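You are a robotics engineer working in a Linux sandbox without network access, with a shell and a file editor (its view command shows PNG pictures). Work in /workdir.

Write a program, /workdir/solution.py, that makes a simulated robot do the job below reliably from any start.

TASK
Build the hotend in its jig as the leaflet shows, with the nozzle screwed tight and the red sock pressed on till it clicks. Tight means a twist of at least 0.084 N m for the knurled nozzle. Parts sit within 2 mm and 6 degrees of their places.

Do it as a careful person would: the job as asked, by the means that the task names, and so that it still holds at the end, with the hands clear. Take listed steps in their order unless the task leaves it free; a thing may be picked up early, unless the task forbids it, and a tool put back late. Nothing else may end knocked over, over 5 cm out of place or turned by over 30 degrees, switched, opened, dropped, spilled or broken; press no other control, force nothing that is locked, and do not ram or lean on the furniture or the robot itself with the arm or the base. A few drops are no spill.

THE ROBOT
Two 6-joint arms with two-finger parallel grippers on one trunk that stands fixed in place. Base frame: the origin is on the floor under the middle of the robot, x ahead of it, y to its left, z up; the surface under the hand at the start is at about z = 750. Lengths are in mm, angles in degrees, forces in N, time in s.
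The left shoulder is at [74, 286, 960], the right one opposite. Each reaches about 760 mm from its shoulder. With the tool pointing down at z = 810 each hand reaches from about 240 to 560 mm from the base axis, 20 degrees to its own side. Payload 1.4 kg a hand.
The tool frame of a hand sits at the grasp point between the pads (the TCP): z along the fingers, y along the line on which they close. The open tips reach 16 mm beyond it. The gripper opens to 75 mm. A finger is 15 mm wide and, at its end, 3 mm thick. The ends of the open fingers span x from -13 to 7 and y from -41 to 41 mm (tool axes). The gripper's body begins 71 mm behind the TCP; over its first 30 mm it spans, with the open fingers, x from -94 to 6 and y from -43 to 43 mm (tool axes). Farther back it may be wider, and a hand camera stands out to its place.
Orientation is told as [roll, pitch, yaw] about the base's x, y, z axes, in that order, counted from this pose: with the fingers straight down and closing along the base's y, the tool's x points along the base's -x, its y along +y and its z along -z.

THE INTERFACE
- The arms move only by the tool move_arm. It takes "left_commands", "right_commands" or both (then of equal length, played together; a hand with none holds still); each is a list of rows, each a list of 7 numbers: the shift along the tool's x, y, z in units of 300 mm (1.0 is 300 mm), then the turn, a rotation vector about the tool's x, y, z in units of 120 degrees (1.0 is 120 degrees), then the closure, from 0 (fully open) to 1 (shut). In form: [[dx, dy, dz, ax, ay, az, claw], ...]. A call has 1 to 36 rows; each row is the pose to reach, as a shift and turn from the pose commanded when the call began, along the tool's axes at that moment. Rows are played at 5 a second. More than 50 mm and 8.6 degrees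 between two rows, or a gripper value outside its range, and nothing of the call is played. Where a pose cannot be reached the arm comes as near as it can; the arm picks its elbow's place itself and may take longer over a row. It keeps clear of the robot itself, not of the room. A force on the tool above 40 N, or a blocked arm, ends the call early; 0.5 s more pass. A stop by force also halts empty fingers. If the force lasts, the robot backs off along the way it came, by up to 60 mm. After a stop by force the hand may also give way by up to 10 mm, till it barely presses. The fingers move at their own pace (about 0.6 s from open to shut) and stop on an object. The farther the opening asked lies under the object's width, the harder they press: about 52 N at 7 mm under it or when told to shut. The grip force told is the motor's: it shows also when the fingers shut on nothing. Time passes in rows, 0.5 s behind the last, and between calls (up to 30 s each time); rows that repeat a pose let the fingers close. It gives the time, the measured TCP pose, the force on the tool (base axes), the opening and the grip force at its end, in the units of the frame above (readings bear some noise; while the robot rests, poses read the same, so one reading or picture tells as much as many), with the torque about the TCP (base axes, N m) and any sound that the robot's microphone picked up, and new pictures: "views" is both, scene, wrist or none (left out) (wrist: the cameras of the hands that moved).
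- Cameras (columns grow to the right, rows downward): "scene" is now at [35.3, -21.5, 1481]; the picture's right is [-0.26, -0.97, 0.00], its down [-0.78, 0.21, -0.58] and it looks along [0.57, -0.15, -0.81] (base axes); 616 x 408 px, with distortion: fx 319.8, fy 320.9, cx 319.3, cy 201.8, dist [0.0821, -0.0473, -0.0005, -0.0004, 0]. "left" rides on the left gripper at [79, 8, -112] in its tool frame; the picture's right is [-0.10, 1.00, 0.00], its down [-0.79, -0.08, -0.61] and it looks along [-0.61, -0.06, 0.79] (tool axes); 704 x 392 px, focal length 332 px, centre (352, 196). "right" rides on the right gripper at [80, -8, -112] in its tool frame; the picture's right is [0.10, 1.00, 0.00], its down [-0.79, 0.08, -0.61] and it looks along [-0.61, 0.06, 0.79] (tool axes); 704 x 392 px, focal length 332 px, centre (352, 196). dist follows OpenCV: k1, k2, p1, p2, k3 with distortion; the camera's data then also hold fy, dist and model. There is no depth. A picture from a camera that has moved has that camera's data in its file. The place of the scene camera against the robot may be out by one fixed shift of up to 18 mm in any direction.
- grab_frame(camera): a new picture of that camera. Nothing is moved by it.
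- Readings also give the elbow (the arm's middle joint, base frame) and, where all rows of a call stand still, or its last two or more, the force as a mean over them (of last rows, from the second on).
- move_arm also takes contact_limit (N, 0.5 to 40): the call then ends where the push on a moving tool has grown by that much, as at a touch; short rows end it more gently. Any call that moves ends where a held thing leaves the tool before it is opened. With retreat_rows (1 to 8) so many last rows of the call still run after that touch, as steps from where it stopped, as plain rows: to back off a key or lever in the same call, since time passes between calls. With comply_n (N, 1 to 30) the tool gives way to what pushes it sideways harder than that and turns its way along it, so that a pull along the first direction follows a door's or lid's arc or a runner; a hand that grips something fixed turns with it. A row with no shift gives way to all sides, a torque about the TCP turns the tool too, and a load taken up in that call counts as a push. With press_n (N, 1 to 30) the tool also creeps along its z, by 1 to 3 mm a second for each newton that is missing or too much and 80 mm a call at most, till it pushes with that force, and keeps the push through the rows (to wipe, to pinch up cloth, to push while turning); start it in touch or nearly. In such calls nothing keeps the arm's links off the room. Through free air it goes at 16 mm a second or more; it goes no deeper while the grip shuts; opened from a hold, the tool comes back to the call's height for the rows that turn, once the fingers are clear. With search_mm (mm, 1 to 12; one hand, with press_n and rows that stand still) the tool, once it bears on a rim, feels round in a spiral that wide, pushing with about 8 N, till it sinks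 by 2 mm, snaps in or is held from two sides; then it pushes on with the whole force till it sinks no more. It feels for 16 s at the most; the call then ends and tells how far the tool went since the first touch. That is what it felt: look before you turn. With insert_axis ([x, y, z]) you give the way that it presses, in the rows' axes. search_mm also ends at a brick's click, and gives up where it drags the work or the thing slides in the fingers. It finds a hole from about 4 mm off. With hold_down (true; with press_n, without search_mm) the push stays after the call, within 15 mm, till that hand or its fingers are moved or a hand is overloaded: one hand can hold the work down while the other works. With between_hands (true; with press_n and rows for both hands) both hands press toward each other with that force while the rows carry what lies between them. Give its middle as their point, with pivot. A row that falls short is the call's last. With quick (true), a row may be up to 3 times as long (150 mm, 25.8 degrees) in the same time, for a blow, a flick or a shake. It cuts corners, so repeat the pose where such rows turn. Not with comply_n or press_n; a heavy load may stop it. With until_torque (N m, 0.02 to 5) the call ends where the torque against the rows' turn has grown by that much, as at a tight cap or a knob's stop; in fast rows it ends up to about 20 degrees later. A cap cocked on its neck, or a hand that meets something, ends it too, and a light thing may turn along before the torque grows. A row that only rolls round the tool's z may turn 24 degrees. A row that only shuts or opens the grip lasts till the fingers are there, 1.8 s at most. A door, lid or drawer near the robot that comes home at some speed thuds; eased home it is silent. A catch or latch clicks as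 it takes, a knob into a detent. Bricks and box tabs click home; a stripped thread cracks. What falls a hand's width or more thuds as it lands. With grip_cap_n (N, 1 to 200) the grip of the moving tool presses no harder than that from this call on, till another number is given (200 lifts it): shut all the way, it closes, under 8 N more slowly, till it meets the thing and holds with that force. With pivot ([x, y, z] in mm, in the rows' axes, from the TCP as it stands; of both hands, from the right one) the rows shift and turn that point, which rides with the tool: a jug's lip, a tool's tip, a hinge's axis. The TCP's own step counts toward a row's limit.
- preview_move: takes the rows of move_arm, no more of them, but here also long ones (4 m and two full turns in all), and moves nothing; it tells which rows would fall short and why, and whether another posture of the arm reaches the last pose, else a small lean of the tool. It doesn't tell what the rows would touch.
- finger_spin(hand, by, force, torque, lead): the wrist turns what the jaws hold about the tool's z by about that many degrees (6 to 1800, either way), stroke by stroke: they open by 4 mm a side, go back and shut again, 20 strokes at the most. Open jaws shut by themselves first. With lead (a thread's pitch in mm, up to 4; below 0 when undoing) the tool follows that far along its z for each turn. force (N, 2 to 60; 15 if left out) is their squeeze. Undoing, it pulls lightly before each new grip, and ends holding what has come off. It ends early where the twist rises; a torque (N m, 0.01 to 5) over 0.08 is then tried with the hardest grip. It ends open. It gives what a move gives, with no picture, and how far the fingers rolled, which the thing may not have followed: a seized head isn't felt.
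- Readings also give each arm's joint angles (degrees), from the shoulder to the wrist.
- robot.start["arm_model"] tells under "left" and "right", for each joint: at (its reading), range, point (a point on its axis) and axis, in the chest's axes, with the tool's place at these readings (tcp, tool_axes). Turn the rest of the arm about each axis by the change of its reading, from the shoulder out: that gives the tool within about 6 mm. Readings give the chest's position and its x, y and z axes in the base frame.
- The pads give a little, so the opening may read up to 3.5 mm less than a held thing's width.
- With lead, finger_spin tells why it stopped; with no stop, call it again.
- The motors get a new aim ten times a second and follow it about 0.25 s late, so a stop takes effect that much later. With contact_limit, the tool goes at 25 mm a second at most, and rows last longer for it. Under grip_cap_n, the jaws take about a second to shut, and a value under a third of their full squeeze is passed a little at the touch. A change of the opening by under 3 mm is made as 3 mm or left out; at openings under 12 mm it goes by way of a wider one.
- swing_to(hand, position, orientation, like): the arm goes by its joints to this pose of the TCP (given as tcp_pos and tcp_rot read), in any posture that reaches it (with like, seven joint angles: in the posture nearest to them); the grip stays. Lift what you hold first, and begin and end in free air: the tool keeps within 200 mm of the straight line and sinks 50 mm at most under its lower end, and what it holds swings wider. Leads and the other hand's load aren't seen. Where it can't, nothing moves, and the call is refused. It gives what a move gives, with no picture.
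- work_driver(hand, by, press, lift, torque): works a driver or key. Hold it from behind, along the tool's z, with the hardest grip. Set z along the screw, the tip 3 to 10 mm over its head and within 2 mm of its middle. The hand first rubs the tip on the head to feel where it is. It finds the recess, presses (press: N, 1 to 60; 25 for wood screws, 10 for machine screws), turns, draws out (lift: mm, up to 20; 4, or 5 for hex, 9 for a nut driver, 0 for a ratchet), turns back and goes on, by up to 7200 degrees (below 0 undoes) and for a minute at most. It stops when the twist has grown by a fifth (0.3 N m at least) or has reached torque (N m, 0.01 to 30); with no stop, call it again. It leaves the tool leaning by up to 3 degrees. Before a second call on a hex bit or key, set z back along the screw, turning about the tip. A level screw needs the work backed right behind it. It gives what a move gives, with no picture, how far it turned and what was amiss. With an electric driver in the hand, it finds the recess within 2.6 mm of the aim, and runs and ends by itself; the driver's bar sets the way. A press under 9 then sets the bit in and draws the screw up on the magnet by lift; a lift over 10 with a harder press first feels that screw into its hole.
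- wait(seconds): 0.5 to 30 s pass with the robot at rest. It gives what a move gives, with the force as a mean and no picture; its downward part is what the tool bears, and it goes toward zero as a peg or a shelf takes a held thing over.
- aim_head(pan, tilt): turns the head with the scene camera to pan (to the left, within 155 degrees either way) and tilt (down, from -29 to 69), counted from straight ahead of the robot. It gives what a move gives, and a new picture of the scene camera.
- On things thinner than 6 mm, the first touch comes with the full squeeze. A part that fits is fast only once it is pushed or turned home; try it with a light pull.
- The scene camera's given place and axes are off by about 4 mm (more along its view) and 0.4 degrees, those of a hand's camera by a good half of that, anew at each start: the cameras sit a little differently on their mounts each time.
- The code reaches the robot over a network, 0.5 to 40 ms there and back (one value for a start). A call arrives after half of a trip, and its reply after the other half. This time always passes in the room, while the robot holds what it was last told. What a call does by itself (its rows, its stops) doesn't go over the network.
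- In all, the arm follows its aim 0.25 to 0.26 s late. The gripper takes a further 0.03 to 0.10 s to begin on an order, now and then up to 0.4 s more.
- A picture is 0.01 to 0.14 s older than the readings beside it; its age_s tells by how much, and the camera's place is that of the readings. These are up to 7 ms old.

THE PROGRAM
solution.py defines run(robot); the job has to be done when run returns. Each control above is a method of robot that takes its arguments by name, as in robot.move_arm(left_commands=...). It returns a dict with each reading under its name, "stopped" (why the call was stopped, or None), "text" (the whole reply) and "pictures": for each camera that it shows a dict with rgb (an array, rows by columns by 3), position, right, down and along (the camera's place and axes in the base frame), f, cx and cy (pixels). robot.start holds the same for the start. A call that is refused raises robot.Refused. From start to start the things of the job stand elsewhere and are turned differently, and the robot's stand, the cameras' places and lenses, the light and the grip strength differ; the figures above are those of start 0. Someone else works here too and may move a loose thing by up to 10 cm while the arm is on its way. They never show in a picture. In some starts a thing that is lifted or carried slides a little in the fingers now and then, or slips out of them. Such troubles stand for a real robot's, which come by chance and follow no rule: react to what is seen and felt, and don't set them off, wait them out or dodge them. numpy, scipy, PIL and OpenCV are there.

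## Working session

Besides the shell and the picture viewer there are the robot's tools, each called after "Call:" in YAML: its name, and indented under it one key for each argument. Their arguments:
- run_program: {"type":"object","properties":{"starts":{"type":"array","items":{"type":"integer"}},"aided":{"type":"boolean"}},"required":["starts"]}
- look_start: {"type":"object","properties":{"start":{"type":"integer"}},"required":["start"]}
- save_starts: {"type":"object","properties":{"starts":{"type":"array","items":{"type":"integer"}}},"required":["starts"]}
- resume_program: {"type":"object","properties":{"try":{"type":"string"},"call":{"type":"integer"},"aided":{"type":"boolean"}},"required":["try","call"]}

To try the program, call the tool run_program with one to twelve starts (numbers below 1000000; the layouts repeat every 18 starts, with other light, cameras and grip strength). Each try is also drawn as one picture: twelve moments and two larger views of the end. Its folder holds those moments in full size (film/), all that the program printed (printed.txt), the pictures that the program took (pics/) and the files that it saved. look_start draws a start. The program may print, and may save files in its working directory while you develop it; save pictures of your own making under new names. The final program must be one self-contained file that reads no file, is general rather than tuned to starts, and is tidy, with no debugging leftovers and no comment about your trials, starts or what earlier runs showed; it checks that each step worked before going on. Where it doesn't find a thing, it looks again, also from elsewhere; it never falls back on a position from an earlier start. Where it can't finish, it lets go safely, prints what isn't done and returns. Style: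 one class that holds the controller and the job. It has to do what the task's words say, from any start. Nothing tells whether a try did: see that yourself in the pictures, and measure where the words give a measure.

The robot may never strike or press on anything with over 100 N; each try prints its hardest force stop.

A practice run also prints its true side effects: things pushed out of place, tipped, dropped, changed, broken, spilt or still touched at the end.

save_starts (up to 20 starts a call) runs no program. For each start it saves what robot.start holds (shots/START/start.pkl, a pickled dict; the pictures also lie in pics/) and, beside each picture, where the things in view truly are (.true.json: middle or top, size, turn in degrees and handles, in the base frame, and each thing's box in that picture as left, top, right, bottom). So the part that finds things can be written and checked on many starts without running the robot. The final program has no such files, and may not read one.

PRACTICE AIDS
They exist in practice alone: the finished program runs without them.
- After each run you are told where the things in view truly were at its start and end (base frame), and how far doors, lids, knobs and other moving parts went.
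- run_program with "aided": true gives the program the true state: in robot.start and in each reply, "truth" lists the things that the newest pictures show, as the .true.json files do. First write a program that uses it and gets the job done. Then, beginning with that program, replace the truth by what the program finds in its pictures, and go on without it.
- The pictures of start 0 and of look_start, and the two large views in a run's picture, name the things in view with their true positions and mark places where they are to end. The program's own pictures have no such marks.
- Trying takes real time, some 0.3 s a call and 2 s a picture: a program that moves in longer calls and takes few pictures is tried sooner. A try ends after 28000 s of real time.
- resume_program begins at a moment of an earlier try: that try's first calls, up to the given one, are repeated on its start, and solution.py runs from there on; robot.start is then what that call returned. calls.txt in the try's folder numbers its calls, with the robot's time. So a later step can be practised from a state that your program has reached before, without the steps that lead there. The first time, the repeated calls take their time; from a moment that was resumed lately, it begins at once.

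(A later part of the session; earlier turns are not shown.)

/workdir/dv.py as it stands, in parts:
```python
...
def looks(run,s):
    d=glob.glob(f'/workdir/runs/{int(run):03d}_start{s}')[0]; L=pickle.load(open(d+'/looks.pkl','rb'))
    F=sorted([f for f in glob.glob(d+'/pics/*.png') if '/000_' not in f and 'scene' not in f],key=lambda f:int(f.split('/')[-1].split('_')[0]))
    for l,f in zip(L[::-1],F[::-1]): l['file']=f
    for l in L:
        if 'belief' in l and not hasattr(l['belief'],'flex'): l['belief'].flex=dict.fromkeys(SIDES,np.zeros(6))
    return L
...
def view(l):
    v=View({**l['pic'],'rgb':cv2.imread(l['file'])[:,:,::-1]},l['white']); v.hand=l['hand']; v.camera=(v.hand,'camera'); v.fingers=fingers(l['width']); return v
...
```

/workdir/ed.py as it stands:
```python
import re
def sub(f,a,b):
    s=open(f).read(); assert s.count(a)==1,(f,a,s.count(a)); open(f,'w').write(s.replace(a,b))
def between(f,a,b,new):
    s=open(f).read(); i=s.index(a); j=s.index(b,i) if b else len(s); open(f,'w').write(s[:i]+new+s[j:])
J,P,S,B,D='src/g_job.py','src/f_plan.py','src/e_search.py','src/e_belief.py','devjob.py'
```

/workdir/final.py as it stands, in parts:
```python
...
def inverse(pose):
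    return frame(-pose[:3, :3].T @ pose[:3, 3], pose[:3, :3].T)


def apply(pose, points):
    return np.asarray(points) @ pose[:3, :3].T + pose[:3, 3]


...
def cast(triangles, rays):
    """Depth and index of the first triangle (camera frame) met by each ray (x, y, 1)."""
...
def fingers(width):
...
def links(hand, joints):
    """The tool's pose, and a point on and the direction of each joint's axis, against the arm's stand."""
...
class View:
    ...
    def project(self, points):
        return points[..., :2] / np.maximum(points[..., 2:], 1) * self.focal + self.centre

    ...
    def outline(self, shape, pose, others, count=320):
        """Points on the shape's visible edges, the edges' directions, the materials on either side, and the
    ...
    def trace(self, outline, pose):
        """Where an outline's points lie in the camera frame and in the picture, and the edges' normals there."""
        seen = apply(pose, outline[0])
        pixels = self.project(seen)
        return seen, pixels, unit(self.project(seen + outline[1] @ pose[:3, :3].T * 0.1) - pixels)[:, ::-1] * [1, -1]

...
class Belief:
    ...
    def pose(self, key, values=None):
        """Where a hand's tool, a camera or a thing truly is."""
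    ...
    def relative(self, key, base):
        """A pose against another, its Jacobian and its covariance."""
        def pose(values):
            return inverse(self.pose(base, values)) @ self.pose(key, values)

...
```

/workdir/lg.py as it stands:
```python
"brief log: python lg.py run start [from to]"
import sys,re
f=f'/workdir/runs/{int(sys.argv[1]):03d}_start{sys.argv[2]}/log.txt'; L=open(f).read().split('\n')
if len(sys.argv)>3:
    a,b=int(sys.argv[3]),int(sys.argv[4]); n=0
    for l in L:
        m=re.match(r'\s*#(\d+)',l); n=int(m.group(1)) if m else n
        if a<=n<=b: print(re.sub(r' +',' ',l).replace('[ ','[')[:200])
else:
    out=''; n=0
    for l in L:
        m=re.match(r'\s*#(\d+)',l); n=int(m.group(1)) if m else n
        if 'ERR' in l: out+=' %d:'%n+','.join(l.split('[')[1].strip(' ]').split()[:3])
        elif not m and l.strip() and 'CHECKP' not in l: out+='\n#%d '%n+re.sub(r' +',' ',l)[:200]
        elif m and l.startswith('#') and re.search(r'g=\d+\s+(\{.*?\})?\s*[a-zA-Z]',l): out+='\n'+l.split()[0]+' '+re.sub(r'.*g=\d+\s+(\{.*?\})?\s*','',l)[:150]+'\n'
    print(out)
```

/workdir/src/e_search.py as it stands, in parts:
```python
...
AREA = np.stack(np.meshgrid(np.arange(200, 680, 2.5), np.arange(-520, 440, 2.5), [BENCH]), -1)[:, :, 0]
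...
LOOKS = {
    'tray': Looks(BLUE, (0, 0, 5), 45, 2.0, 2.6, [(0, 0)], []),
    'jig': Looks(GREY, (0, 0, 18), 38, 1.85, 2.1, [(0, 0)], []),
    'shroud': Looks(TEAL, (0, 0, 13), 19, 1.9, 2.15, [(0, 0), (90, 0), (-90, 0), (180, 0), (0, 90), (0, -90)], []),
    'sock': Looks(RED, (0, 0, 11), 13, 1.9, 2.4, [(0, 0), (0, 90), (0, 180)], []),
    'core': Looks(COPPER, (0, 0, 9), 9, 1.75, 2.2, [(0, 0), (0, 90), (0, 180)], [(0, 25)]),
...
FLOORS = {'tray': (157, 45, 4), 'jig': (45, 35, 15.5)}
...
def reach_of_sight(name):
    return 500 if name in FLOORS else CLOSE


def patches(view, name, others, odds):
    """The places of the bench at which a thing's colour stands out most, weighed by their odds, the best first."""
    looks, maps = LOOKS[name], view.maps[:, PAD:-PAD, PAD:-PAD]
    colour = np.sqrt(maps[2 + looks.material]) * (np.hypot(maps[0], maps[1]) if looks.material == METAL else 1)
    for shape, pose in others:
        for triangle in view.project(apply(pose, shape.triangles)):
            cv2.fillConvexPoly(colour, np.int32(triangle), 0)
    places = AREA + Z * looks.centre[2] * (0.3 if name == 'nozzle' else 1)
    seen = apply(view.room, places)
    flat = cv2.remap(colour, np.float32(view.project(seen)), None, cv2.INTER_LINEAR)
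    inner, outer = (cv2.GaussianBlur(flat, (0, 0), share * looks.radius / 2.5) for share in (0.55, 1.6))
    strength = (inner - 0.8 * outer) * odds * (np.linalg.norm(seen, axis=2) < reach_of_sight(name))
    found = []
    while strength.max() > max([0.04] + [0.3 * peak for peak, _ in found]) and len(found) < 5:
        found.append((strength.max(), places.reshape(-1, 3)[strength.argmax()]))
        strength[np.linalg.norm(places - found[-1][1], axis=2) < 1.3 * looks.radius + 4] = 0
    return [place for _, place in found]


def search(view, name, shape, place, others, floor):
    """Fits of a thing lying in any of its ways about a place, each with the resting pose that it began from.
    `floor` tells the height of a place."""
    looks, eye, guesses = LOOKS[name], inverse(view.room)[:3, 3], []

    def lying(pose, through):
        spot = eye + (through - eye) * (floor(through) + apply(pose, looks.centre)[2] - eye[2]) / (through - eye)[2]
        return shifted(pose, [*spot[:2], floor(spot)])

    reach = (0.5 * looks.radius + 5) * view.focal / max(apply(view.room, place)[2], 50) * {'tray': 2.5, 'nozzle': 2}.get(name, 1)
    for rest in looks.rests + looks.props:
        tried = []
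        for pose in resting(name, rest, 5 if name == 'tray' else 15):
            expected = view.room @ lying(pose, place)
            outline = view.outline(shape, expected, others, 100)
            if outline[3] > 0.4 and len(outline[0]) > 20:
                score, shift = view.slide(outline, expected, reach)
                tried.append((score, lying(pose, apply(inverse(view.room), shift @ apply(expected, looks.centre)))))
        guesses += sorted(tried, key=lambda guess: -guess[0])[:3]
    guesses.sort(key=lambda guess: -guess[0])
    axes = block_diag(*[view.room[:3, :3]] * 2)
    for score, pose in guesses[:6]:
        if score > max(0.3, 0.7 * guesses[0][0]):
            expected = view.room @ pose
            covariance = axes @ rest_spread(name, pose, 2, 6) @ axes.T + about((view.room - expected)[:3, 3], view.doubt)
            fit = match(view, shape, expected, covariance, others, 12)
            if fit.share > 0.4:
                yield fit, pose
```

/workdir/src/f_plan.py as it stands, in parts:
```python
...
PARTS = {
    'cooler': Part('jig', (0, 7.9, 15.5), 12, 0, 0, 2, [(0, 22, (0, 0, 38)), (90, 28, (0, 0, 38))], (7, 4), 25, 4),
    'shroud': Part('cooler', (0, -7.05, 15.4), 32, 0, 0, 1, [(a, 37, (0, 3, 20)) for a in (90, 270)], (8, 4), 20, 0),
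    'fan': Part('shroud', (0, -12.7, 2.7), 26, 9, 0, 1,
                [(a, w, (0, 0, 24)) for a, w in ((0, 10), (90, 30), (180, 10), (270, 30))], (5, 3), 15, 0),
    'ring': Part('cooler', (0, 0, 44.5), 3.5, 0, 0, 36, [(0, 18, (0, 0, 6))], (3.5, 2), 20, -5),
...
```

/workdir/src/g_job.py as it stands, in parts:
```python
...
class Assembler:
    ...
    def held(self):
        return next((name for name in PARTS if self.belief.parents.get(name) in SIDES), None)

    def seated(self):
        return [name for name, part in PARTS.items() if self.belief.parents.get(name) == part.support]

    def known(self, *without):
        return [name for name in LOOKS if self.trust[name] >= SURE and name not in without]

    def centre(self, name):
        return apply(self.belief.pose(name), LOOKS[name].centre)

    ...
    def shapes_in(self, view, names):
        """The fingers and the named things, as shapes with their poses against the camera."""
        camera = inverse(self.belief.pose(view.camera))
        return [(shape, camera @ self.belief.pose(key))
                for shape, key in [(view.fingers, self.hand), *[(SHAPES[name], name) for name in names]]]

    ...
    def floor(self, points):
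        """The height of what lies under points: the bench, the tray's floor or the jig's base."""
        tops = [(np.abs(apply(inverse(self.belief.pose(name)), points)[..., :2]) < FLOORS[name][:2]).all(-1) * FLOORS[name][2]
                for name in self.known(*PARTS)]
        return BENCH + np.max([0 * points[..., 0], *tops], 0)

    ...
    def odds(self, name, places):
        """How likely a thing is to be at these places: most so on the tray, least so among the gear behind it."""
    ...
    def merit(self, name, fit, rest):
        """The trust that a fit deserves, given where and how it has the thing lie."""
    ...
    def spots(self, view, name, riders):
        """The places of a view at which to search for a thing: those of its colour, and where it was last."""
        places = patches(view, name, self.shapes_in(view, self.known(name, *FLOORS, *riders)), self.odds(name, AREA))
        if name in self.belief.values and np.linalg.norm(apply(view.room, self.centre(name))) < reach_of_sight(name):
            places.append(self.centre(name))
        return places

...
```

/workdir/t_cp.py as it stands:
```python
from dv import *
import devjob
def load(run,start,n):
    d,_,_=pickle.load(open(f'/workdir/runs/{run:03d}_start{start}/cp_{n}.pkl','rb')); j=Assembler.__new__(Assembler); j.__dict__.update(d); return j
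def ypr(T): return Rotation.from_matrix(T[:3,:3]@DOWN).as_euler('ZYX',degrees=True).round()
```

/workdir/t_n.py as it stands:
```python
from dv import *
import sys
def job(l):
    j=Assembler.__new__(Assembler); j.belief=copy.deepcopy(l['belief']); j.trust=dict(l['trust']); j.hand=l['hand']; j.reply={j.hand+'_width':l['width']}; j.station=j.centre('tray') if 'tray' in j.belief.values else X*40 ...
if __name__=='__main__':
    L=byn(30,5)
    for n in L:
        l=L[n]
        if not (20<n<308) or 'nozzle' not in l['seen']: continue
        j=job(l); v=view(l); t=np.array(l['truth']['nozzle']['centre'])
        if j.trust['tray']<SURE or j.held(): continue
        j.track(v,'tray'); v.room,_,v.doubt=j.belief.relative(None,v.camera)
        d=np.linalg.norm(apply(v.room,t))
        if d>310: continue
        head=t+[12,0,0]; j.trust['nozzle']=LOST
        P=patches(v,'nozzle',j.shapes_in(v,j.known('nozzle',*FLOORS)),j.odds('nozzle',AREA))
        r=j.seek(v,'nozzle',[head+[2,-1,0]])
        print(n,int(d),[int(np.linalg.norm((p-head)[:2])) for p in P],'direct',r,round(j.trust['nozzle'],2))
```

View /workdir/v/a.png

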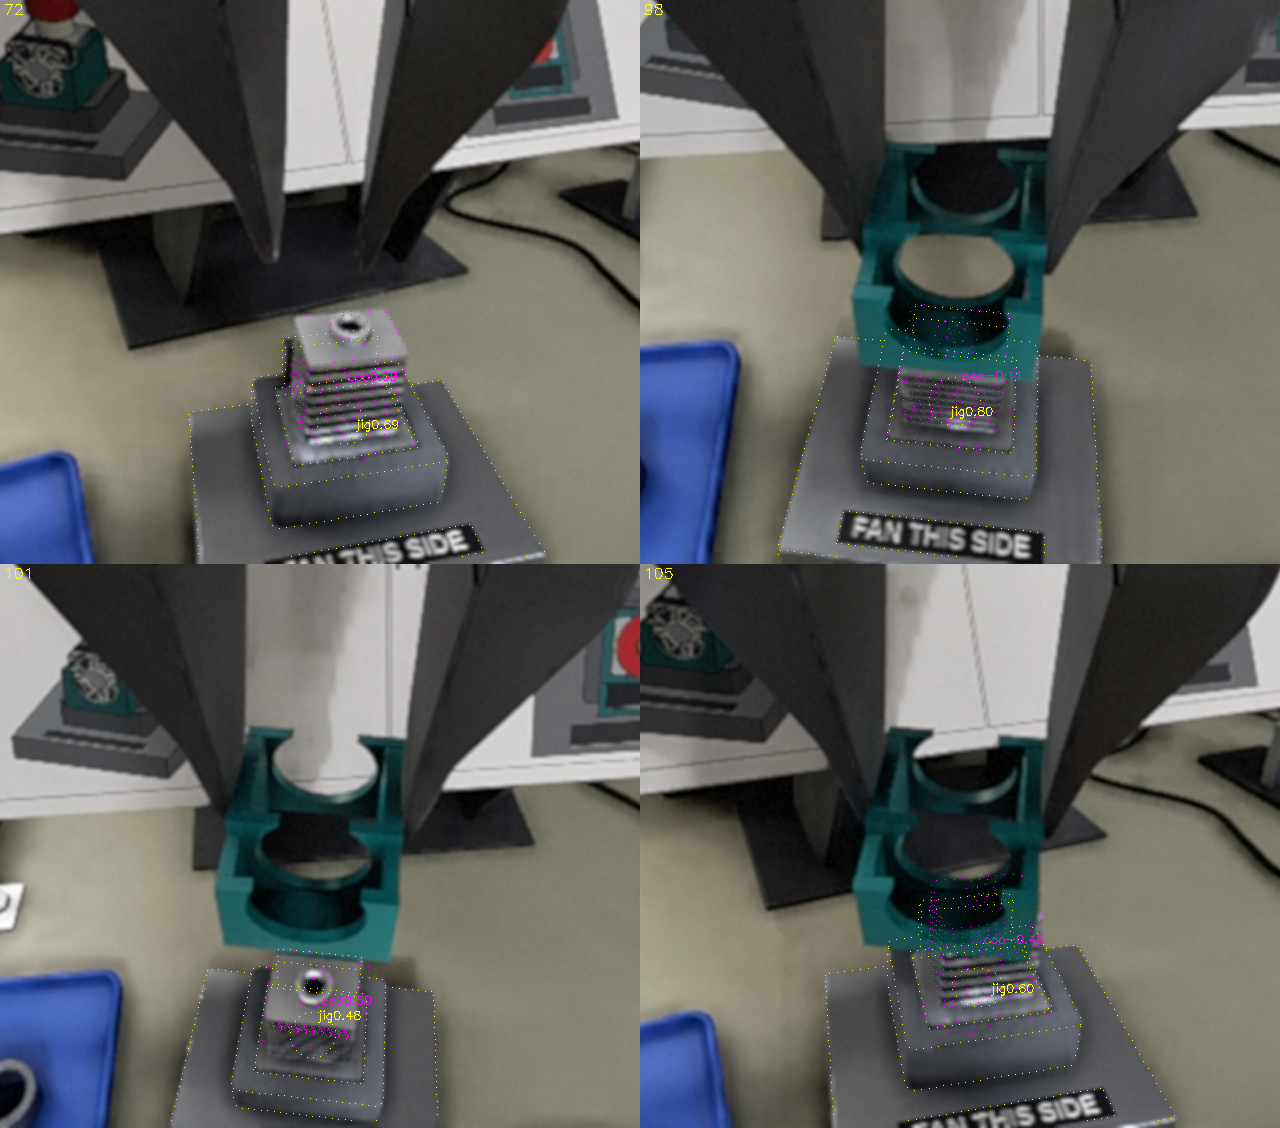

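```bash
cd /workdir; export OPENBLAS_NUM_THREADS=1; for s in 63 64 73 75; do n=$(python3 lg.py 34 $s | grep -m1 "did not close" | sed 's/#\([0-9]*\).*/\1/'); echo "== $s $n"; python3 lg.py 34 $s | grep -B1 -m1 "did not close" | head -1;  python3 lg.py 34 $s $((n-8)) $((n+1)) | grep -v -E "noseek|tray" | cut -c1-150; done
cat > t_a.py <<'E'
from t_cp import *
j=load(34,85,422); hand='right'
a,b=np.radians([  67.3,63.8,40.3,61.4,119.1,-105.5]),np.radians([ 20.9,11.4,120.1,8.5,122.5,30.2])
for q in np.linspace(a,b,9):
    T,p,_=links(hand,q); S=j.stands[hand]; print((S@T)[:3,3].round(),apply(S,p)[[2,3,5]].round().ravel())
E
python3 t_a.py
```

```text
== 63 337
#328 PLAN nozzle left [14.8 1.5 0.4 5.7] w5.2+6 [81. 2. -6.] [40. 3. 0.] STAGE [293.4 17.7 752.6] 11s
#329 t=561 move_ l [407.7 218.8 879.8] ypr=[30. -15. -0.] F=[0 0 -4] tz=0.01 w=0.0 g=23 
#330 t=562 swing l [397.7 207.5 877.3] ypr=[80. 1. -6.] F=[6 -1 0] tz=-0.06 w=0.0 g=23 
#331 t=564 move_ l [404.6 207. 822.7] ypr=[81. 2. -6.] F=[0 0 2] tz=0.01 w=10.9 g=0 
 #332 nozzle 0.85 moved [0.1 0.2 0. 0.4 -0.6 0.5] vs truth [-4.8 10.4 -0.2] yaw 103/-98 tilt 81/82
#333 t=566 move_ l [410.5 204.5 784.7] ypr=[82. 1. -6.] F=[0 1 2] tz=0.01 w=10.9 g=0 
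#334 t=567 move_ l [414.7 204.3 787. ] ypr=[82. 1. -7.] F=[-2 0 -2] tz=0.02 w=10.9 g=0 
 #335 nozzle 0.19 moved [0.2 0.1 0. 0.1 0. 0.1] vs truth [-4.7 10.4 -0.1] yaw 103/-98 tilt 81/82
#336 t=570 move_ l [414.6 203.7 774.5] ypr=[82. 1. -7.] F=[-2 2 7] tz=-0.01 w=10.9 g=0 
#337 t=571 move_ l [414.3 203.8 774.4] ypr=[82. 1. -7.] F=[-4 2 9] tz=0.03 w=10.9 g=0 
PRINT Setback: the fingers did not close on the nozzle as meant
#338 t=572 move_ l [414.7 203.9 775.9] ypr=[82. 1. -7.] F=[1 0 1] tz=0.04 w=10.9 g=0 
== 64 346
#335 PLAN nozzle left [21.1 10.8 0.3 5.8] w12.6+6 [85. -0. 0.] [-60. -2. -0.] STAGE [302.6 70.1 752.6] 12s
#338 t=518 move_ l [483.1 168.4 829.1] ypr=[85. -0. 1.] F=[-1 0 1] tz=-0.01 w=18.9 g=0 
 #339 nozzle 0.90 moved [-0.2 0.1 0. -0.1 0.3 -0.3] vs truth [-0.5 7.2 -0.2] yaw 91/-111 tilt 85/82
#340 t=520 move_ l [491.8 166. 792.3] ypr=[85. -0. 1.] F=[-4 1 2] tz=0.0 w=18.9 g=0 
 #341 nozzle 0.79 moved [-0.1 0.1 0. -0.1 -0. -0.1] vs truth [-0.5 7.3 -0.1] yaw 90/-114 tilt 85/82
#342 t=523 move_ l [490.3 165.7 775.5] ypr=[85. 0. 1.] F=[0 -1 1] tz=0.03 w=18.9 g=0 
#343 t=524 move_ l [490.3 166.8 773.1] ypr=[85. -0. 1.] F=[4 -2 -2] tz=-0.01 w=18.9 g=0 
#344 t=524 move_ l [490.4 165.8 776.3] ypr=[85. -0. 1.] F=[-1 1 -1] tz=0.01 w=18.9 g=0 
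#345 t=525 move_ l [490.9 165.6 774.9] ypr=[85. -0. 1.] F=[0 0 2] tz=0.02 w=18.9 g=0 
#346 t=531 move_ l [490.9 165.4 775.3] ypr=[85. -0. 1.] F=[1 0 4] tz=0.08 w=14.7 g=31 {'grip_cap_n': 40} 
PRINT Setback: the fingers did not close on the nozzle as meant
#347 t=532 move_ l [491.2 164.8 776.7] ypr=[85. 0. 1.] F=[0 1 0] tz=0.0 w=12.2 g=37 
== 73 250
#239 PLAN core right [6.5 1.9 1. 0. ] w20+12 [ 7. -32. 0.] [ -2. -30. -0.] 0s
#242 t=376 swing r [529.5 23.9 882.9] ypr=[7. -32. 0.] F=[-7 -4 -1] tz=0.08 w=0.0 g=26 
#243 t=377 move_ r [543. 23.4 829.6] ypr=[7. -32. 0.] F=[-6 -5 -1] tz=0.02 w=31.9 g=0 
 #244 core 1.12 moved [-0. -0. -0. 0.1 0.1 -0.1] vs truth [-0.2 0.5 0.4] yaw -3/-92 tilt 2/0
#245 t=380 move_ r [548.7 26.9 794.8] ypr=[7. -32. -0.] F=[-4 -3 1] tz=0.05 w=31.9 g=0 
#246 t=380 move_ r [551.3 28. 794.4] ypr=[6. -32. 0.] F=[8 5 -1] tz=0.05 w=31.9 g=0 
 #247 core 1.05 moved [-0.1 -0. -0. -0.1 0.3 0.1] vs truth [-0.3 0.5 0.3] yaw -3/-92 tilt 2/0
#248 t=382 move_ r [548.7 26.1 777.3] ypr=[7. -32. 0.] F=[4 4 2] tz=-0.06 w=31.9 g=0 
#249 t=383 move_ r [547. 25.6 772.4] ypr=[7. -31. -0.] F=[-4 -3 2] tz=0.0 w=31.9 g=0 
#250 t=385 move_ r [551.2 29.3 778.8] ypr=[7. -32. 0.] F=[-3 -2 -2] tz=0.02 w=31.9 g=0 
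PRINT Setback: the fingers did not close on the core as meant
#251 t=386 move_ r [550.9 29.2 778.9] ypr=[7. -32. 0.] F=[-4 -2 0] tz=-0.02 w=31.9 g=0 
== 75 170
#157 PLAN fan right [6.2 1.1 2.1 0. ] w30+12 [ 1. -16. 1.] [118. -15. -0.] 0s
#162 t=250 move_ r [472.2 5.6 843.8] ypr=[1. -16. 1.] F=[1 0 1] tz=0.05 w=42.3 g=0 
 #163 fan 1.21 moved [-0.1 -0.1 0. -0. -0.1 0. ] vs truth [6.1 10.6 0.1] yaw -89/-90 tilt 1/1
#164 t=252 move_ r [479.1 8.3 805. ] ypr=[1. -16. 0.] F=[-5 -3 1] tz=-0.05 w=42.3 g=0 
#165 t=253 move_ r [482.3 10.1 805.7] ypr=[1. -16. 1.] F=[0 1 1] tz=0.0 w=42.3 g=0 
 #166 fan 1.23 moved [0. -0.1 0. -0. 0. -0.1] vs truth [6.1 10.5 0.1] yaw -89/-90 tilt 1/1
#167 t=255 move_ r [479.5 8.5 788.1] ypr=[1. -16. 1.] F=[0 -1 2] tz=-0.02 w=42.3 g=0 
#168 t=256 move_ r [478.8 7.9 785.6] ypr=[1. -16. 0.] F=[-11 -8 1] tz=0.02 w=42.3 g=0 
#169 t=257 move_ r [481.4 9.1 788.1] ypr=[1. -16. 1.] F=[2 1 -2] tz=0.02 w=42.3 g=0 
#170 t=258 move_ r [481.4 9.7 791.8] ypr=[1. -16. 1.] F=[-2 -1 -2] tz=-0.04 w=42.3 g=0 
PRINT Setback: the fingers did not close on the fan as meant
#171 t=259 move_ r [481.1 9.2 790.6] ypr=[1. -16. 1.] F=[4 2 -1] tz=0.03 w=42.3 g=0 
[389. 181. 886.] [ 159.  -63. 1076.  256.  170. 1075.  264.  187. 1003.]
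[429. 128. 898.] [ 175.  -87. 1103.  296.  134. 1086.  306.  154. 1016.]
[458.  72. 907.] [ 186. -115. 1127.  327.   92. 1096.  342.  114. 1026.]
[476.  16. 911.] [ 191. -144. 1149.  351.   46. 1103.  370.   69. 1035.]
[485. -38. 912.] [ 190. -174. 1169.  366.   -4. 1108.  390.   20. 1042.]
[488. -89. 910.] [ 183. -203. 1186.  371.  -54. 1110.  401.  -31. 1047.]
[ 485. -135.  908.] [ 169. -230. 1200.  368. -104. 1110.  403.  -82. 1049.]
[ 479. -178.  905.] [ 151. -254. 1211.  356. -151. 1107.  396. -131. 1048.]
[ 470. -219.  904.] [ 127. -274. 1219.  336. -195. 1101.  380. -178. 1045.]
```

```bash
cd /workdir; export OPENBLAS_NUM_THREADS=1; cp -r src src_old6; cat > t_pat.py <<'E'
"collect views with loose parts in sight; python t_pat.py make | test"
from t_n import *
import collections,os
if sys.argv[1]=='make':
    cases=[]
    for d in sorted(glob.glob('runs/03[34]_start*')):
        run,s=int(d[5:8]),d.split('start')[1]
        if not os.path.exists(d+'/looks.pkl'): continue
        per=collections.Counter()
        for l in looks(run,s):
            if l['n']<20 or l['trust']['tray']<SURE or 'tray' not in l['truth']: continue
            j=job(l)
            if j.held(): continue
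            cam=inverse(j.belief.pose((l['hand'],'camera')))
            off=j.centre('tray')-l['truth']['tray']['centre']; off[2]=0
            for name in PARTS:
                if name not in l['seen'] or j.belief.parents.get(name): continue
                t=np.array(l['truth'][name]['centre'])+off
                if t[2]>795: continue
                on=j.floor(t)>BENCH
                if name in j.belief.values and np.linalg.norm((j.centre(name)-t)[:2])<16 and j.trust[name]>=SURE: t=j.centre(name)
                elif name=='nozzle': continue
                c=apply(cam,t); u=c[:2]/c[2]*332+[352,196]
                if np.linalg.norm(c)>300 or not(25<u[0]<680 and 25<u[1]<367): continue
                F=apply(cam@j.belief.pose(l['hand']),fingers(l['width']).triangles)
                rays=np.array([np.r_[(c[:2]+e)/c[2],1] for e in ([0,0],[8,0],[-8,0],[0,8],[0,-8])])
                if (cast(F,rays)[0]<1e5).any(): continue
                per[name,on]+=1
                if per[name,on]>(3 if on else 8): continue
                cases.append((run,s,l,name,t,on))
    pickle.dump(cases,open('/tmp/cases.pkl','wb')); print(collections.Counter((c[3],bool(c[5])) for c in cases))
else:
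    res=collections.defaultdict(list)
    for run,s,l,name,t,on in pickle.load(open('/tmp/cases.pkl','rb')):
        if len(sys.argv)>2 and name not in sys.argv[2:]: continue
        j=job(l); v=view(l); v.room,_,v.doubt=j.belief.relative(None,v.camera); j.trust[name]=LOST
        old=j.belief.values.pop(name,None) if False else None
        P=j.spots(v,name,[])
        if name in j.belief.values and np.linalg.norm(apply(v.room,j.centre(name)))<CLOSE: P=P[:-1]
        d=[np.linalg.norm((p-t)[:2]) for p in P]; k=[i for i,x in enumerate(d) if x<0.5*LOOKS[name].radius*(2 if name=='nozzle' else 1)+7]
        res[name,bool(on)].append(k[0] if k else 9)
        if not k and '-v' in sys.argv: print(run,s,l['n'],name,on,np.round(d))
    for key in sorted(res): print(key,len(res[key]),np.bincount(res[key],minlength=10)[[0,1,2,3,4,9]])
E
python3 t_pat.py make; time python3 t_pat.py test
```

```text
Counter({('nozzle', False): 108, ('shroud', True): 72, ('fan', True): 72, ('ring', True): 72, ('core', False): 72, ('sock', True): 69, ('cooler', False): 65, ('core', True): 48, ('ring', False): 48, ('cooler', True): 45, ('nozzle', True): 39, ('fan', False): 16, ('shroud', False): 12, ('sock', False): 8})
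('cooler', False) 65 [40 12  3  2  2  6]
('cooler', True) 45 [15  4  2  5  3 16]
('core', False) 72 [51 11  3  1  2  4]
('core', True) 48 [32  6  0  3  1  6]
('fan', False) 16 [5 8 3 0 0 0]
('fan', True) 72 [17 22  8  5  3 17]
('nozzle', False) 108 [86  7  4  2  3  6]
('nozzle', True) 39 [25  0  0  0  0 14]
('ring', False) 48 [ 0  0  0  0  0 48]
('ring', True) 72 [57  3  0  0  0 12]
('shroud', False) 12 [8 1 1 1 0 1]
('shroud', True) 72 [51 14  1  0  1  5]
('sock', False) 8 [5 3 0 0 0 0]
('sock', True) 69 [40 23  1  2  0  3]
real	4m23.493s
user	4m18.917s
sys	0m1.706s
```

```bash
cd /workdir; export OPENBLAS_NUM_THREADS=1; cat > e1.py <<'E'
from ed import *
between(S,"def patches(","def search(",'''def patches(view, name, others, floors, odds):
    """The places of the bench at which a thing's colour stands out most, weighed by their odds, the best first.
    What other things and the edges of the floors account for is left out. Pale things stand out by their edges."""
    looks, maps = LOOKS[name], view.maps[:, PAD:-PAD, PAD:-PAD]
    colour = np.sqrt(maps[2 + looks.material]) * (np.hypot(maps[0], maps[1]) if looks.material in (METAL, WHITE) else 1)
    taken = np.zeros_like(colour)
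    for shape, pose in others:
        for triangle in np.int32(view.project(apply(pose, shape.triangles))):
            cv2.fillConvexPoly(taken, triangle, 1)
    for shape, pose in floors:
        columns, rows = np.int32(view.trace(view.outline(shape, pose, [], 1000), pose)[1].T)
        taken[rows, columns] = 1
    colour *= 1 - cv2.dilate(taken, np.ones((5, 5)))
    places = AREA + Z * looks.centre[2] * (0.3 if name == 'nozzle' else 1)
    seen = apply(view.room, places)
    flat = cv2.remap(colour, np.float32(view.project(seen)), None, cv2.INTER_LINEAR)
    inner, outer = (cv2.GaussianBlur(flat, (0, 0), share * looks.radius / 2.5) for share in (0.55, 1.6))
    strength = (inner - 0.8 * outer) * odds * (np.linalg.norm(seen, axis=2) < reach_of_sight(name))
    found = []
    while strength.max() > max([0.04] + [0.3 * peak for peak, _ in found]) and len(found) < 5:
        found.append((strength.max(), places.reshape(-1, 3)[strength.argmax()]))
        strength[np.linalg.norm(places - found[-1][1], axis=2) < 1.3 * looks.radius + 4] = 0
    return [place for _, place in found]


''')
sub(J,"""        places = patches(view, name, self.shapes_in(view, self.known(name, *FLOORS, *riders)), self.odds(name, AREA))
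""","""        others, floors = (self.shapes_in(view, self.known(name, *riders, *kind)) for kind in (FLOORS, PARTS))
        places = patches(view, name, others, floors[1:], self.odds(name, AREA))
""")
E
python3 e1.py; (python3 t_pat.py test ring cooler -v > /tmp/o1 &  python3 t_pat.py test fan nozzle core -v > /tmp/o2; wait); grep "^(" /tmp/o1 /tmp/o2; grep -v "^(" /tmp/o1 | head -40
```

```text
/tmp/o1:('cooler', False) 65 [33  7  4  6  1 14]
/tmp/o1:('cooler', True) 45 [ 7  7 11  3  1 16]
/tmp/o1:('ring', False) 48 [39  2  3  0  0  4]
/tmp/o1:('ring', True) 72 [46 11  3  0  0 12]
/tmp/o2:('core', False) 72 [54  9  3  1  0  5]
/tmp/o2:('core', True) 48 [19  4  2  0  1 22]
/tmp/o2:('fan', False) 16 [14  2  0  0  0  0]
/tmp/o2:('fan', True) 72 [ 1  4  1  1  0 65]
/tmp/o2:('nozzle', False) 108 [84  7  6  3  2  6]
/tmp/o2:('nozzle', True) 39 [27  0  0  0  0 12]
33 60 30 ring True [ 14. 189.  29. 170. 315.]
33 60 34 cooler False [116.  17.  20. 191. 139.]
33 60 39 cooler False [105.  20.  80. 141. 107.]
33 60 43 cooler False [ 16. 108. 123. 135.  18.]
33 60 46 cooler False [ 16. 124.  19. 119. 142.]
33 61 25 ring True [13. 51. 84. 49. 13.]
33 61 30 cooler True [ 61. 165.  24.  47. 123.]
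33 61 30 ring True [ 13. 220. 239. 225.  70.]
33 62 25 ring True [ 13. 131.  81.  26.  59.]
33 62 30 ring True [ 13.  28.  65. 178.  66.]
33 63 34 cooler True [24. 32. 20. 83. 89.]
33 63 38 cooler True [ 20. 131.  16. 158.  38.]
33 63 42 cooler True [29. 27. 22. 79. 76.]
33 64 30 ring True [55. 30. 70. 50. 24.]
33 64 47 cooler False [ 29. 165. 127. 120. 137.]
33 64 60 cooler False [ 19.  29. 196.  72.  35.]
33 65 30 cooler True [ 57.  23. 174.  49. 106.]
33 68 33 cooler True [18. 22. 41. 96. 88.]
33 69 30 cooler True [178.  37. 211.  90. 121.]
33 69 34 cooler True [ 71.  22.  20. 162.  76.]
33 71 25 ring True [ 13.  78.  80. 104. 192.]
33 71 318 ring False [158. 173. 189. 154. 154.]
34 53 111 ring True [439. 444. 362. 367. 463.]
34 53 265 ring False [ 29. 241. 253. 231. 215.]
34 63 33 cooler True [25. 29. 22. 85. 79.]
34 63 41 cooler True [24. 26. 22. 78. 71.]
34 64 30 ring True [ 46. 110.  30.  31.  26.]
34 64 34 cooler False [157. 104.  19. 138.  29.]
34 64 38 cooler False [102.  22. 106. 101. 164.]
34 64 42 cooler False [145. 104. 105.  19. 153.]
34 71 108 ring True [437. 367. 445. 413. 445.]
34 71 252 ring False [189. 159. 177. 156. 169.]
34 73 34 cooler True [ 72.  81. 127.  79.  80.]
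34 73 38 cooler True [ 94.  75.  73.  62. 182.]
34 73 90 ring True [ 45.  86.  30. 220. 136.]
34 76 30 cooler True [ 16. 151.  25.  89. 116.]
34 76 34 cooler True [ 22.  47. 162.  23. 135.]
34 81 33 cooler True [23. 32. 21. 83. 82.]
34 81 41 cooler True [23. 24. 23. 90. 77.]
34 81 71 cooler False [ 76.  22. 199.  17. 124.]
```

```bash
cd /workdir; export OPENBLAS_NUM_THREADS=1; cat > e2.py <<'E'
from ed import *
between(S,"def patches(","    places = AREA",'''def patches(view, name, others, odds):
    """The places of the bench at which a thing's colour stands out most, weighed by their odds, the best first.
    What other things account for is left out. Things as pale as the bench stand out by their edges."""
    looks, maps = LOOKS[name], view.maps[:, PAD:-PAD, PAD:-PAD]
    colour = np.sqrt(maps[2 + looks.material]) * (np.hypot(maps[0], maps[1]) if looks.material in (METAL, WHITE) else 1)
    taken = np.zeros_like(colour)
    for shape, pose in others:
        for triangle in np.int32(view.project(apply(pose, shape.triangles))):
            cv2.fillConvexPoly(taken, triangle, 1)
    colour *= 1 - cv2.dilate(taken, np.ones((5, 5)))
''')
sub(J,"""        others, floors = (self.shapes_in(view, self.known(name, *riders, *kind)) for kind in (FLOORS, PARTS))
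        places = patches(view, name, others, floors[1:], self.odds(name, AREA))
""","""        places = patches(view, name, self.shapes_in(view, self.known(name, *FLOORS, *riders)), self.odds(name, AREA))
""")
E
python3 e2.py; (python3 t_pat.py test ring cooler -v > /tmp/o1 &  python3 t_pat.py test fan nozzle core -v > /tmp/o2; wait); grep "^(" /tmp/o1 /tmp/o2; grep -v "^(" /tmp/o1 | grep ring | head -40
```

```text
/tmp/o1:('cooler', False) 65 [40 12  3  2  2  6]
/tmp/o1:('cooler', True) 45 [15  4  2  5  3 16]
/tmp/o1:('ring', False) 48 [27  7  5  2  1  6]
/tmp/o1:('ring', True) 72 [48  5  2  2  1 14]
/tmp/o2:('core', False) 72 [52 11  3  2  0  4]
/tmp/o2:('core', True) 48 [32  6  0  3  1  6]
/tmp/o2:('fan', False) 16 [5 8 3 0 0 0]
/tmp/o2:('fan', True) 72 [20 20  8  5  4 15]
/tmp/o2:('nozzle', False) 108 [87  6  5  2  2  6]
/tmp/o2:('nozzle', True) 39 [25  0  0  1  0 13]
33 60 30 ring True [ 14. 192. 314.  29. 167.]
33 61 25 ring True [13. 56. 37. 68. 13.]
33 61 30 ring True [ 13. 203. 241.  72. 220.]
33 62 25 ring True [ 13.  79. 128. 131.  55.]
33 62 30 ring True [ 13.  55. 341.  28.  65.]
33 64 30 ring True [ 36. 295.  25.  29.  68.]
33 71 25 ring True [ 13.  48.  78.  64. 104.]
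33 71 307 ring False [ 12. 189. 180. 173. 164.]
33 71 318 ring False [190. 179. 160. 171. 156.]
34 53 111 ring True [367. 362. 431. 439. 444.]
34 53 265 ring False [ 29. 243. 256. 232. 215.]
34 63 217 ring False [197. 207.  14. 194. 163.]
34 64 30 ring True [ 41.  64. 296. 110. 175.]
34 71 25 ring True [13. 74. 62. 46. 79.]
34 71 108 ring True [367. 416. 360. 378. 410.]
34 71 252 ring False [191. 181. 161. 172. 157.]
34 73 90 ring True [ 38.  50.  86. 220. 161.]
34 75 30 ring True [20. 65. 90. 74. 74.]
34 82 30 ring True [ 29. 100. 108. 295. 312.]
34 82 209 ring False [154. 173. 165. 201. 151.]
```

```bash
cd /workdir; export OPENBLAS_NUM_THREADS=1; cat > t_neg.py <<'E'
"false fits: python t_neg.py RUN START from to names"
from t_n import *
run,s,a,b=sys.argv[1:5]; out=[]
for l in looks(run,s):
    if not int(a)<=l['n']<=int(b): continue
    v=view(l)
    for name in sys.argv[5:]:
        j=job(l); v.room,_,v.doubt=j.belief.relative(None,v.camera)
        if j.held(): break
        off=j.centre('tray')-l['truth']['tray']['centre']; off[2]=0; t=np.array(l['truth'][name]['centre'])+off
        j.trust[name]=LOST
        P=[p for p in patches(v,name,j.shapes_in(v,j.known(name,*FLOORS)),j.odds(name,AREA))]
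        others=j.shapes_in(v,j.known(name))
        for p in P:
            fits=[(j.merit(name,f,r),f,r) for f,r in search(v,name,SHAPES[name],p,others,j.floor)]
            if not fits: continue
            m,f,r=max(fits,key=lambda e:e[0]); c=apply(inverse(v.room)@f.seen,LOOKS[name].centre)
            true=np.linalg.norm((c-t)[:2])<22 or (name in j.seated() and np.linalg.norm((c-j.centre('jig'))[:2])<70)
            if m>-0.35 or true: print(run,s,l['n'],name,'TRUE' if true else 'false',round(m,2),round(f.score,2),'tray',apply(inverse(j.belief.pose('tray')),c).round(),'st',(c-j.station).round(),'up',r[2,2].round(1),'d',int(np.linalg.norm(f.seen[:3,3])),flush=True)
E
(timeout 560 python3 t_neg.py 34 53 276 446 ring > /tmp/o1; timeout 300 python3 t_neg.py 34 81 99 240 ring >> /tmp/o1) & timeout 560 python3 t_neg.py 34 84 246 445 ring > /tmp/o2; wait; cat /tmp/o1 /tmp/o2
```

```text
34 53 276 ring TRUE 0.01 2.48 tray [ 198. -268.    7.] st [-266. -200.    2.] up 1.0 d 239
34 53 276 ring TRUE -0.0 2.47 tray [ 197. -268.    8.] st [-266. -200.    3.] up 1.0 d 238
34 53 281 ring false -0.08 2.55 tray [214. -45.   8.] st [ -43. -214.    3.] up 0.0 d 301
34 53 296 ring TRUE -0.02 2.46 tray [ 200. -267.    5.] st [-266. -201.    0.] up 1.0 d 268
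34 53 296 ring TRUE -0.09 2.38 tray [ 200. -267.    5.] st [-266. -201.    0.] up 1.0 d 268
34 53 300 ring false 0.27 2.67 tray [-79.  13.   9.] st [13. 79.  4.] up 1.0 d 228
34 53 304 ring false -0.34 2.28 tray [217. -34.  18.] st [ -33. -217.   13.] up 0.0 d 174
34 53 304 ring false -0.3 2.1 tray [127.  -1.  14.] st [  -1. -127.    9.] up 1.0 d 218
34 53 312 ring false -0.35 2.05 tray [14. -2.  9.] st [ -2. -14.   4.] up 1.0 d 209
34 53 312 ring false -0.35 2.05 tray [14. -2.  9.] st [ -2. -14.   4.] up 1.0 d 209
34 53 312 ring false -0.25 2.15 tray [125.  -2.  15.] st [  -2. -125.   10.] up 1.0 d 227
34 53 316 ring TRUE 0.09 2.57 tray [ 196. -267.    8.] st [-266. -197.    3.] up 1.0 d 257
34 53 316 ring TRUE 0.11 2.59 tray [ 196. -267.    8.] st [-266. -197.    3.] up 1.0 d 257
34 53 321 ring TRUE 0.18 2.66 tray [ 197. -266.    4.] st [-266. -198.   -1.] up 1.0 d 240
34 53 321 ring TRUE 0.14 2.61 tray [ 197. -266.    4.] st [-266. -198.   -1.] up 1.0 d 240
34 53 335 ring false -0.3 2.33 tray [223. -55.  27.] st [ -54. -223.   22.] up 0.0 d 215
34 53 379 ring TRUE 0.16 2.64 tray [ 196. -266.    5.] st [-265. -197.   -1.] up 1.0 d 236
34 53 379 ring TRUE 0.15 2.63 tray [ 196. -266.    4.] st [-265. -197.   -1.] up 1.0 d 236
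34 53 383 ring false -0.25 2.37 tray [216. -29.  20.] st [ -28. -216.   15.] up 0.0 d 222
34 53 388 ring false -0.23 2.39 tray [-188. -315.    8.] st [-315.  186.    3.] up 0.0 d 280
34 53 388 ring false -0.2 2.42 tray [-189. -314.   10.] st [-315.  188.    5.] up 0.0 d 280
34 53 388 ring false -0.16 2.46 tray [-188. -314.   13.] st [-315.  187.    8.] up 0.0 d 278
34 53 418 ring false -0.3 2.1 tray [-83.  12.   9.] st [11. 83.  4.] up 1.0 d 262
34 53 437 ring false -0.24 2.38 tray [221. -67.  22.] st [ -66. -221.   17.] up 0.0 d 285
34 53 437 ring false -0.21 2.41 tray [221. -70.  24.] st [ -69. -221.   19.] up 0.0 d 281
34 53 442 ring TRUE -0.03 2.44 tray [ 199. -267.    6.] st [-266. -200.    1.] up 1.0 d 265
34 53 442 ring TRUE -0.04 2.44 tray [ 200. -266.    5.] st [-266. -201.    0.] up 1.0 d 266
34 53 446 ring false 0.41 2.81 tray [-79.  14.   8.] st [13. 79.  3.] up 1.0 d 229
34 81 115 ring false -0.33 2.22 tray [-110.  -17.   20.] st [-20. 110.  15.] up 0.0 d 206
34 81 115 ring TRUE 0.75 3.15 tray [-48. -16.  11.] st [-17.  47.   6.] up 1.0 d 208
34 81 115 ring false 0.38 2.78 tray [-82.  15.   9.] st [13. 82.  4.] up 1.0 d 228
34 81 115 ring TRUE 0.73 3.13 tray [-48. -16.  11.] st [-17.  47.   6.] up 1.0 d 208
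34 81 119 ring TRUE 0.44 2.84 tray [-49. -14.   7.] st [-15.  49.   2.] up 1.0 d 314
34 81 123 ring TRUE 0.29 2.69 tray [-45. -15.  10.] st [-16.  45.   5.] up 1.0 d 247
34 81 123 ring false -0.04 2.51 tray [-105.   -9.    8.] st [-12. 105.   3.] up 0.0 d 221
34 81 123 ring false -0.3 2.1 tray [-83.  16.   8.] st [14. 83.  3.] up 1.0 d 245
34 81 123 ring TRUE 0.33 2.73 tray [-45. -15.  10.] st [-16.  45.   5.] up 1.0 d 247
34 81 131 ring TRUE 0.53 2.93 tray [-46. -15.   9.] st [-16.  46.   4.] up 1.0 d 271
34 81 131 ring false -0.28 2.12 tray [-75.  14.   8.] st [12. 75.  3.] up 1.0 d 305
34 81 131 ring false -0.31 2.32 tray [175. -46.  21.] st [ -41. -177.   16.] up 0.0 d 193
34 81 141 ring TRUE 0.66 3.06 tray [-45. -16.  10.] st [-17.  44.   5.] up 1.0 d 214
34 81 141 ring false 0.09 2.49 tray [-79.  14.   9.] st [12. 79.  4.] up 1.0 d 238
34 81 141 ring false -0.26 2.14 tray [126.  -3.  14.] st [   0. -126.    9.] up 1.0 d 271
34 81 169 ring TRUE 0.58 2.98 tray [-45. -16.  10.] st [-17.  45.   5.] up 1.0 d 252
34 81 169 ring false -0.14 2.26 tray [-85.  12.  11.] st [10. 85.  6.] up 1.0 d 248
34 81 169 ring TRUE 0.61 3.01 tray [-46. -16.  10.] st [-17.  45.   5.] up 1.0 d 252
34 81 188 ring false -0.07 2.55 tray [182. -45.  30.] st [ -40. -183.   25.] up 0.0 d 162
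34 81 188 ring false -0.2 2.43 tray [182. -38.  30.] st [ -33. -183.   25.] up 0.0 d 168
34 81 197 ring TRUE 0.59 2.99 tray [-46. -16.   9.] st [-17.  46.   4.] up 1.0 d 222
34 81 197 ring false -0.1 2.3 tray [-77.  13.  10.] st [10. 77.  5.] up 1.0 d 249
34 81 201 ring false 0.24 2.87 tray [177. -61.  26.] st [ -55. -179.   21.] up 0.0 d 261
34 81 201 ring false -0.27 2.36 tray [177. -63.  26.] st [ -58. -178.   21.] up 0.0 d 259
34 81 225 ring false -0.07 2.48 tray [-111.  -10.   10.] st [-14. 111.   5.] up 0.0 d 200
34 81 225 ring false 0.36 2.76 tray [-82.  13.  10.] st [11. 83.  5.] up 1.0 d 220
34 81 225 ring false 0.38 2.78 tray [-82.  13.  10.] st [11. 83.  5.] up 1.0 d 219
34 81 235 ring TRUE 0.43 2.83 tray [-45. -12.   8.] st [-14.  45.   3.] up 1.0 d 314
34 84 246 ring TRUE -0.29 2.19 tray [ 141. -108.    7.] st [-112. -138.    2.] up 1.0 d 248
34 84 251 ring TRUE -0.0 2.47 tray [ 143. -105.    3.] st [-109. -140.   -2.] up 1.0 d 237
34 84 251 ring TRUE -0.02 2.46 tray [ 143. -105.    3.] st [-109. -140.   -2.] up 1.0 d 237
34 84 257 ring TRUE -0.14 2.34 tray [ 143. -106.    5.] st [-110. -140.   -0.] up 1.0 d 278
34 84 261 ring TRUE 0.0 2.48 tray [ 143. -105.    4.] st [-109. -140.   -1.] up 1.0 d 258
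34 84 261 ring TRUE -0.02 2.46 tray [ 143. -105.    4.] st [-109. -140.   -1.] up 1.0 d 258
34 84 265 ring TRUE -0.1 2.38 tray [ 144. -106.    4.] st [-110. -141.   -1.] up 1.0 d 276
34 84 269 ring false 0.37 2.77 tray [-80.  15.  10.] st [18. 80.  5.] up 1.0 d 227
34 84 277 ring false -0.31 2.09 tray [-85.  14.  10.] st [17. 84.  5.] up 1.0 d 244
34 84 281 ring false -0.24 2.16 tray [15. -3. 10.] st [ -3. -15.   5.] up 1.0 d 213
34 84 281 ring TRUE -0.89 1.74 tray [ 148. -105.   11.] st [-110. -144.    6.] up 0.0 d 190
34 84 285 ring TRUE -0.07 2.4 tray [ 144. -105.    3.] st [-109. -141.   -2.] up 1.0 d 264
34 84 290 ring TRUE -0.39 2.08 tray [ 138. -104.    2.] st [-108. -135.   -3.] up 1.0 d 308
34 84 290 ring TRUE -0.39 2.09 tray [ 138. -104.    2.] st [-108. -135.   -3.] up 1.0 d 308
34 84 299 ring false -0.35 2.05 tray [-77.  17.   6.] st [19. 77.  1.] up 1.0 d 300
34 84 304 ring false -0.18 2.22 tray [127.  -3.  15.] st [  -7. -127.   10.] up 1.0 d 251
34 84 304 ring false -0.2 2.2 tray [127.  -1.  15.] st [  -5. -127.   10.] up 1.0 d 252
34 84 309 ring false -0.17 2.23 tray [-79.  11.  12.] st [14. 79.  7.] up 1.0 d 239
34 84 329 ring false -0.17 2.38 tray [-108.  -14.   18.] st [-11. 108.  13.] up 0.0 d 232
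34 84 329 ring false -0.03 2.37 tray [-82.  16.   7.] st [19. 82.  2.] up 1.0 d 273
34 84 329 ring false -0.04 2.36 tray [-82.  16.   7.] st [19. 82.  2.] up 1.0 d 273
34 84 343 ring TRUE 0.1 2.58 tray [ 144. -105.    3.] st [-110. -140.   -2.] up 1.0 d 249
34 84 343 ring TRUE 0.1 2.58 tray [ 144. -105.    3.] st [-109. -140.   -2.] up 1.0 d 249
34 84 348 ring TRUE -0.37 2.1 tray [ 139. -103.    1.] st [-107. -135.   -4.] up 1.0 d 308
34 84 348 ring TRUE -0.37 2.1 tray [ 139. -103.    1.] st [-107. -135.   -4.] up 1.0 d 308
34 84 353 ring TRUE -0.18 2.3 tray [ 146. -104.    2.] st [-109. -142.   -3.] up 1.0 d 281
34 84 362 ring TRUE 0.19 2.67 tray [ 143. -107.    4.] st [-112. -139.   -1.] up 1.0 d 252
34 84 362 ring TRUE 0.2 2.68 tray [ 144. -107.    5.] st [-113. -140.   -0.] up 1.0 d 252
34 84 362 ring false -0.28 2.35 tray [327. -14.  26.] st [ -26. -327.   21.] up 0.0 d 185
34 84 367 ring false -0.22 2.33 tray [-121.   -9.    8.] st [ -5. 121.   3.] up 0.0 d 254
34 84 367 ring false -0.07 2.33 tray [-77.  13.  11.] st [15. 76.  6.] up 1.0 d 246
34 84 371 ring false -0.34 2.06 tray [-84.  14.  10.] st [17. 83.  5.] up 1.0 d 236
34 84 375 ring false 0.39 2.79 tray [-79.  14.  10.] st [17. 79.  5.] up 1.0 d 220
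34 84 375 ring false 0.4 2.8 tray [-79.  14.  10.] st [17. 79.  5.] up 1.0 d 220
34 84 379 ring false -0.27 2.13 tray [-81.  13.   9.] st [16. 81.  4.] up 1.0 d 232
34 84 383 ring false -0.15 2.4 tray [-76.  18.   9.] st [21. 76.  4.] up 0.0 d 229
34 84 393 ring false -0.27 2.28 tray [-79.  19.  12.] st [22. 79.  7.] up 0.0 d 237
34 84 397 ring false 0.41 2.81 tray [-79.  14.  10.] st [17. 79.  5.] up 1.0 d 222
34 84 397 ring false 0.4 2.8 tray [-79.  14.  10.] st [17. 79.  5.] up 1.0 d 222
34 84 397 ring false -0.1 2.45 tray [ -7. -11.  24.] st [-11.   8.  19.] up 0.0 d 194
34 84 401 ring false -0.19 2.21 tray [-82.  12.  10.] st [15. 81.  5.] up 1.0 d 230
34 84 401 ring false -0.26 2.14 tray [-82.  13.   9.] st [16. 81.  4.] up 1.0 d 232
34 84 405 ring false -0.25 2.15 tray [-83.  17.   7.] st [20. 83.  2.] up 1.0 d 222
34 84 411 ring false -0.29 2.11 tray [-83.  14.  10.] st [17. 83.  5.] up 1.0 d 235
34 84 415 ring false 0.35 2.75 tray [-79.  14.  10.] st [17. 79.  5.] up 1.0 d 221
34 84 415 ring false 0.35 2.75 tray [-79.  14.   9.] st [17. 79.  4.] up 1.0 d 221
34 84 421 ring false -0.17 2.23 tray [-81.  11.  11.] st [14. 81.  6.] up 1.0 d 253
34 84 425 ring false 0.14 2.54 tray [-79.  15.   9.] st [17. 78.  4.] up 1.0 d 244
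34 84 425 ring false 0.41 2.81 tray [-78.  14.  10.] st [17. 78.  5.] up 1.0 d 243
34 84 429 ring false -0.23 2.17 tray [-82.  17.   7.] st [19. 81.  2.] up 1.0 d 264
34 84 433 ring false 0.37 2.77 tray [-78.  12.  12.] st [14. 78.  7.] up 1.0 d 223
34 84 433 ring false 0.32 2.72 tray [-78.  13.  10.] st [15. 78.  5.] up 1.0 d 225
34 84 441 ring false -0.26 2.14 tray [-86.  11.  12.] st [14. 85.  7.] up 1.0 d 241
34 84 445 ring false -0.33 2.07 tray [15. -6. 12.] st [ -7. -15.   7.] up 1.0 d 209
34 84 445 ring false -0.34 2.06 tray [15. -6. 12.] st [ -6. -15.   7.] up 1.0 d 210
34 84 445 ring TRUE -1.05 1.57 tray [ 147. -106.   12.] st [-111. -144.    7.] up 0.0 d 196
```

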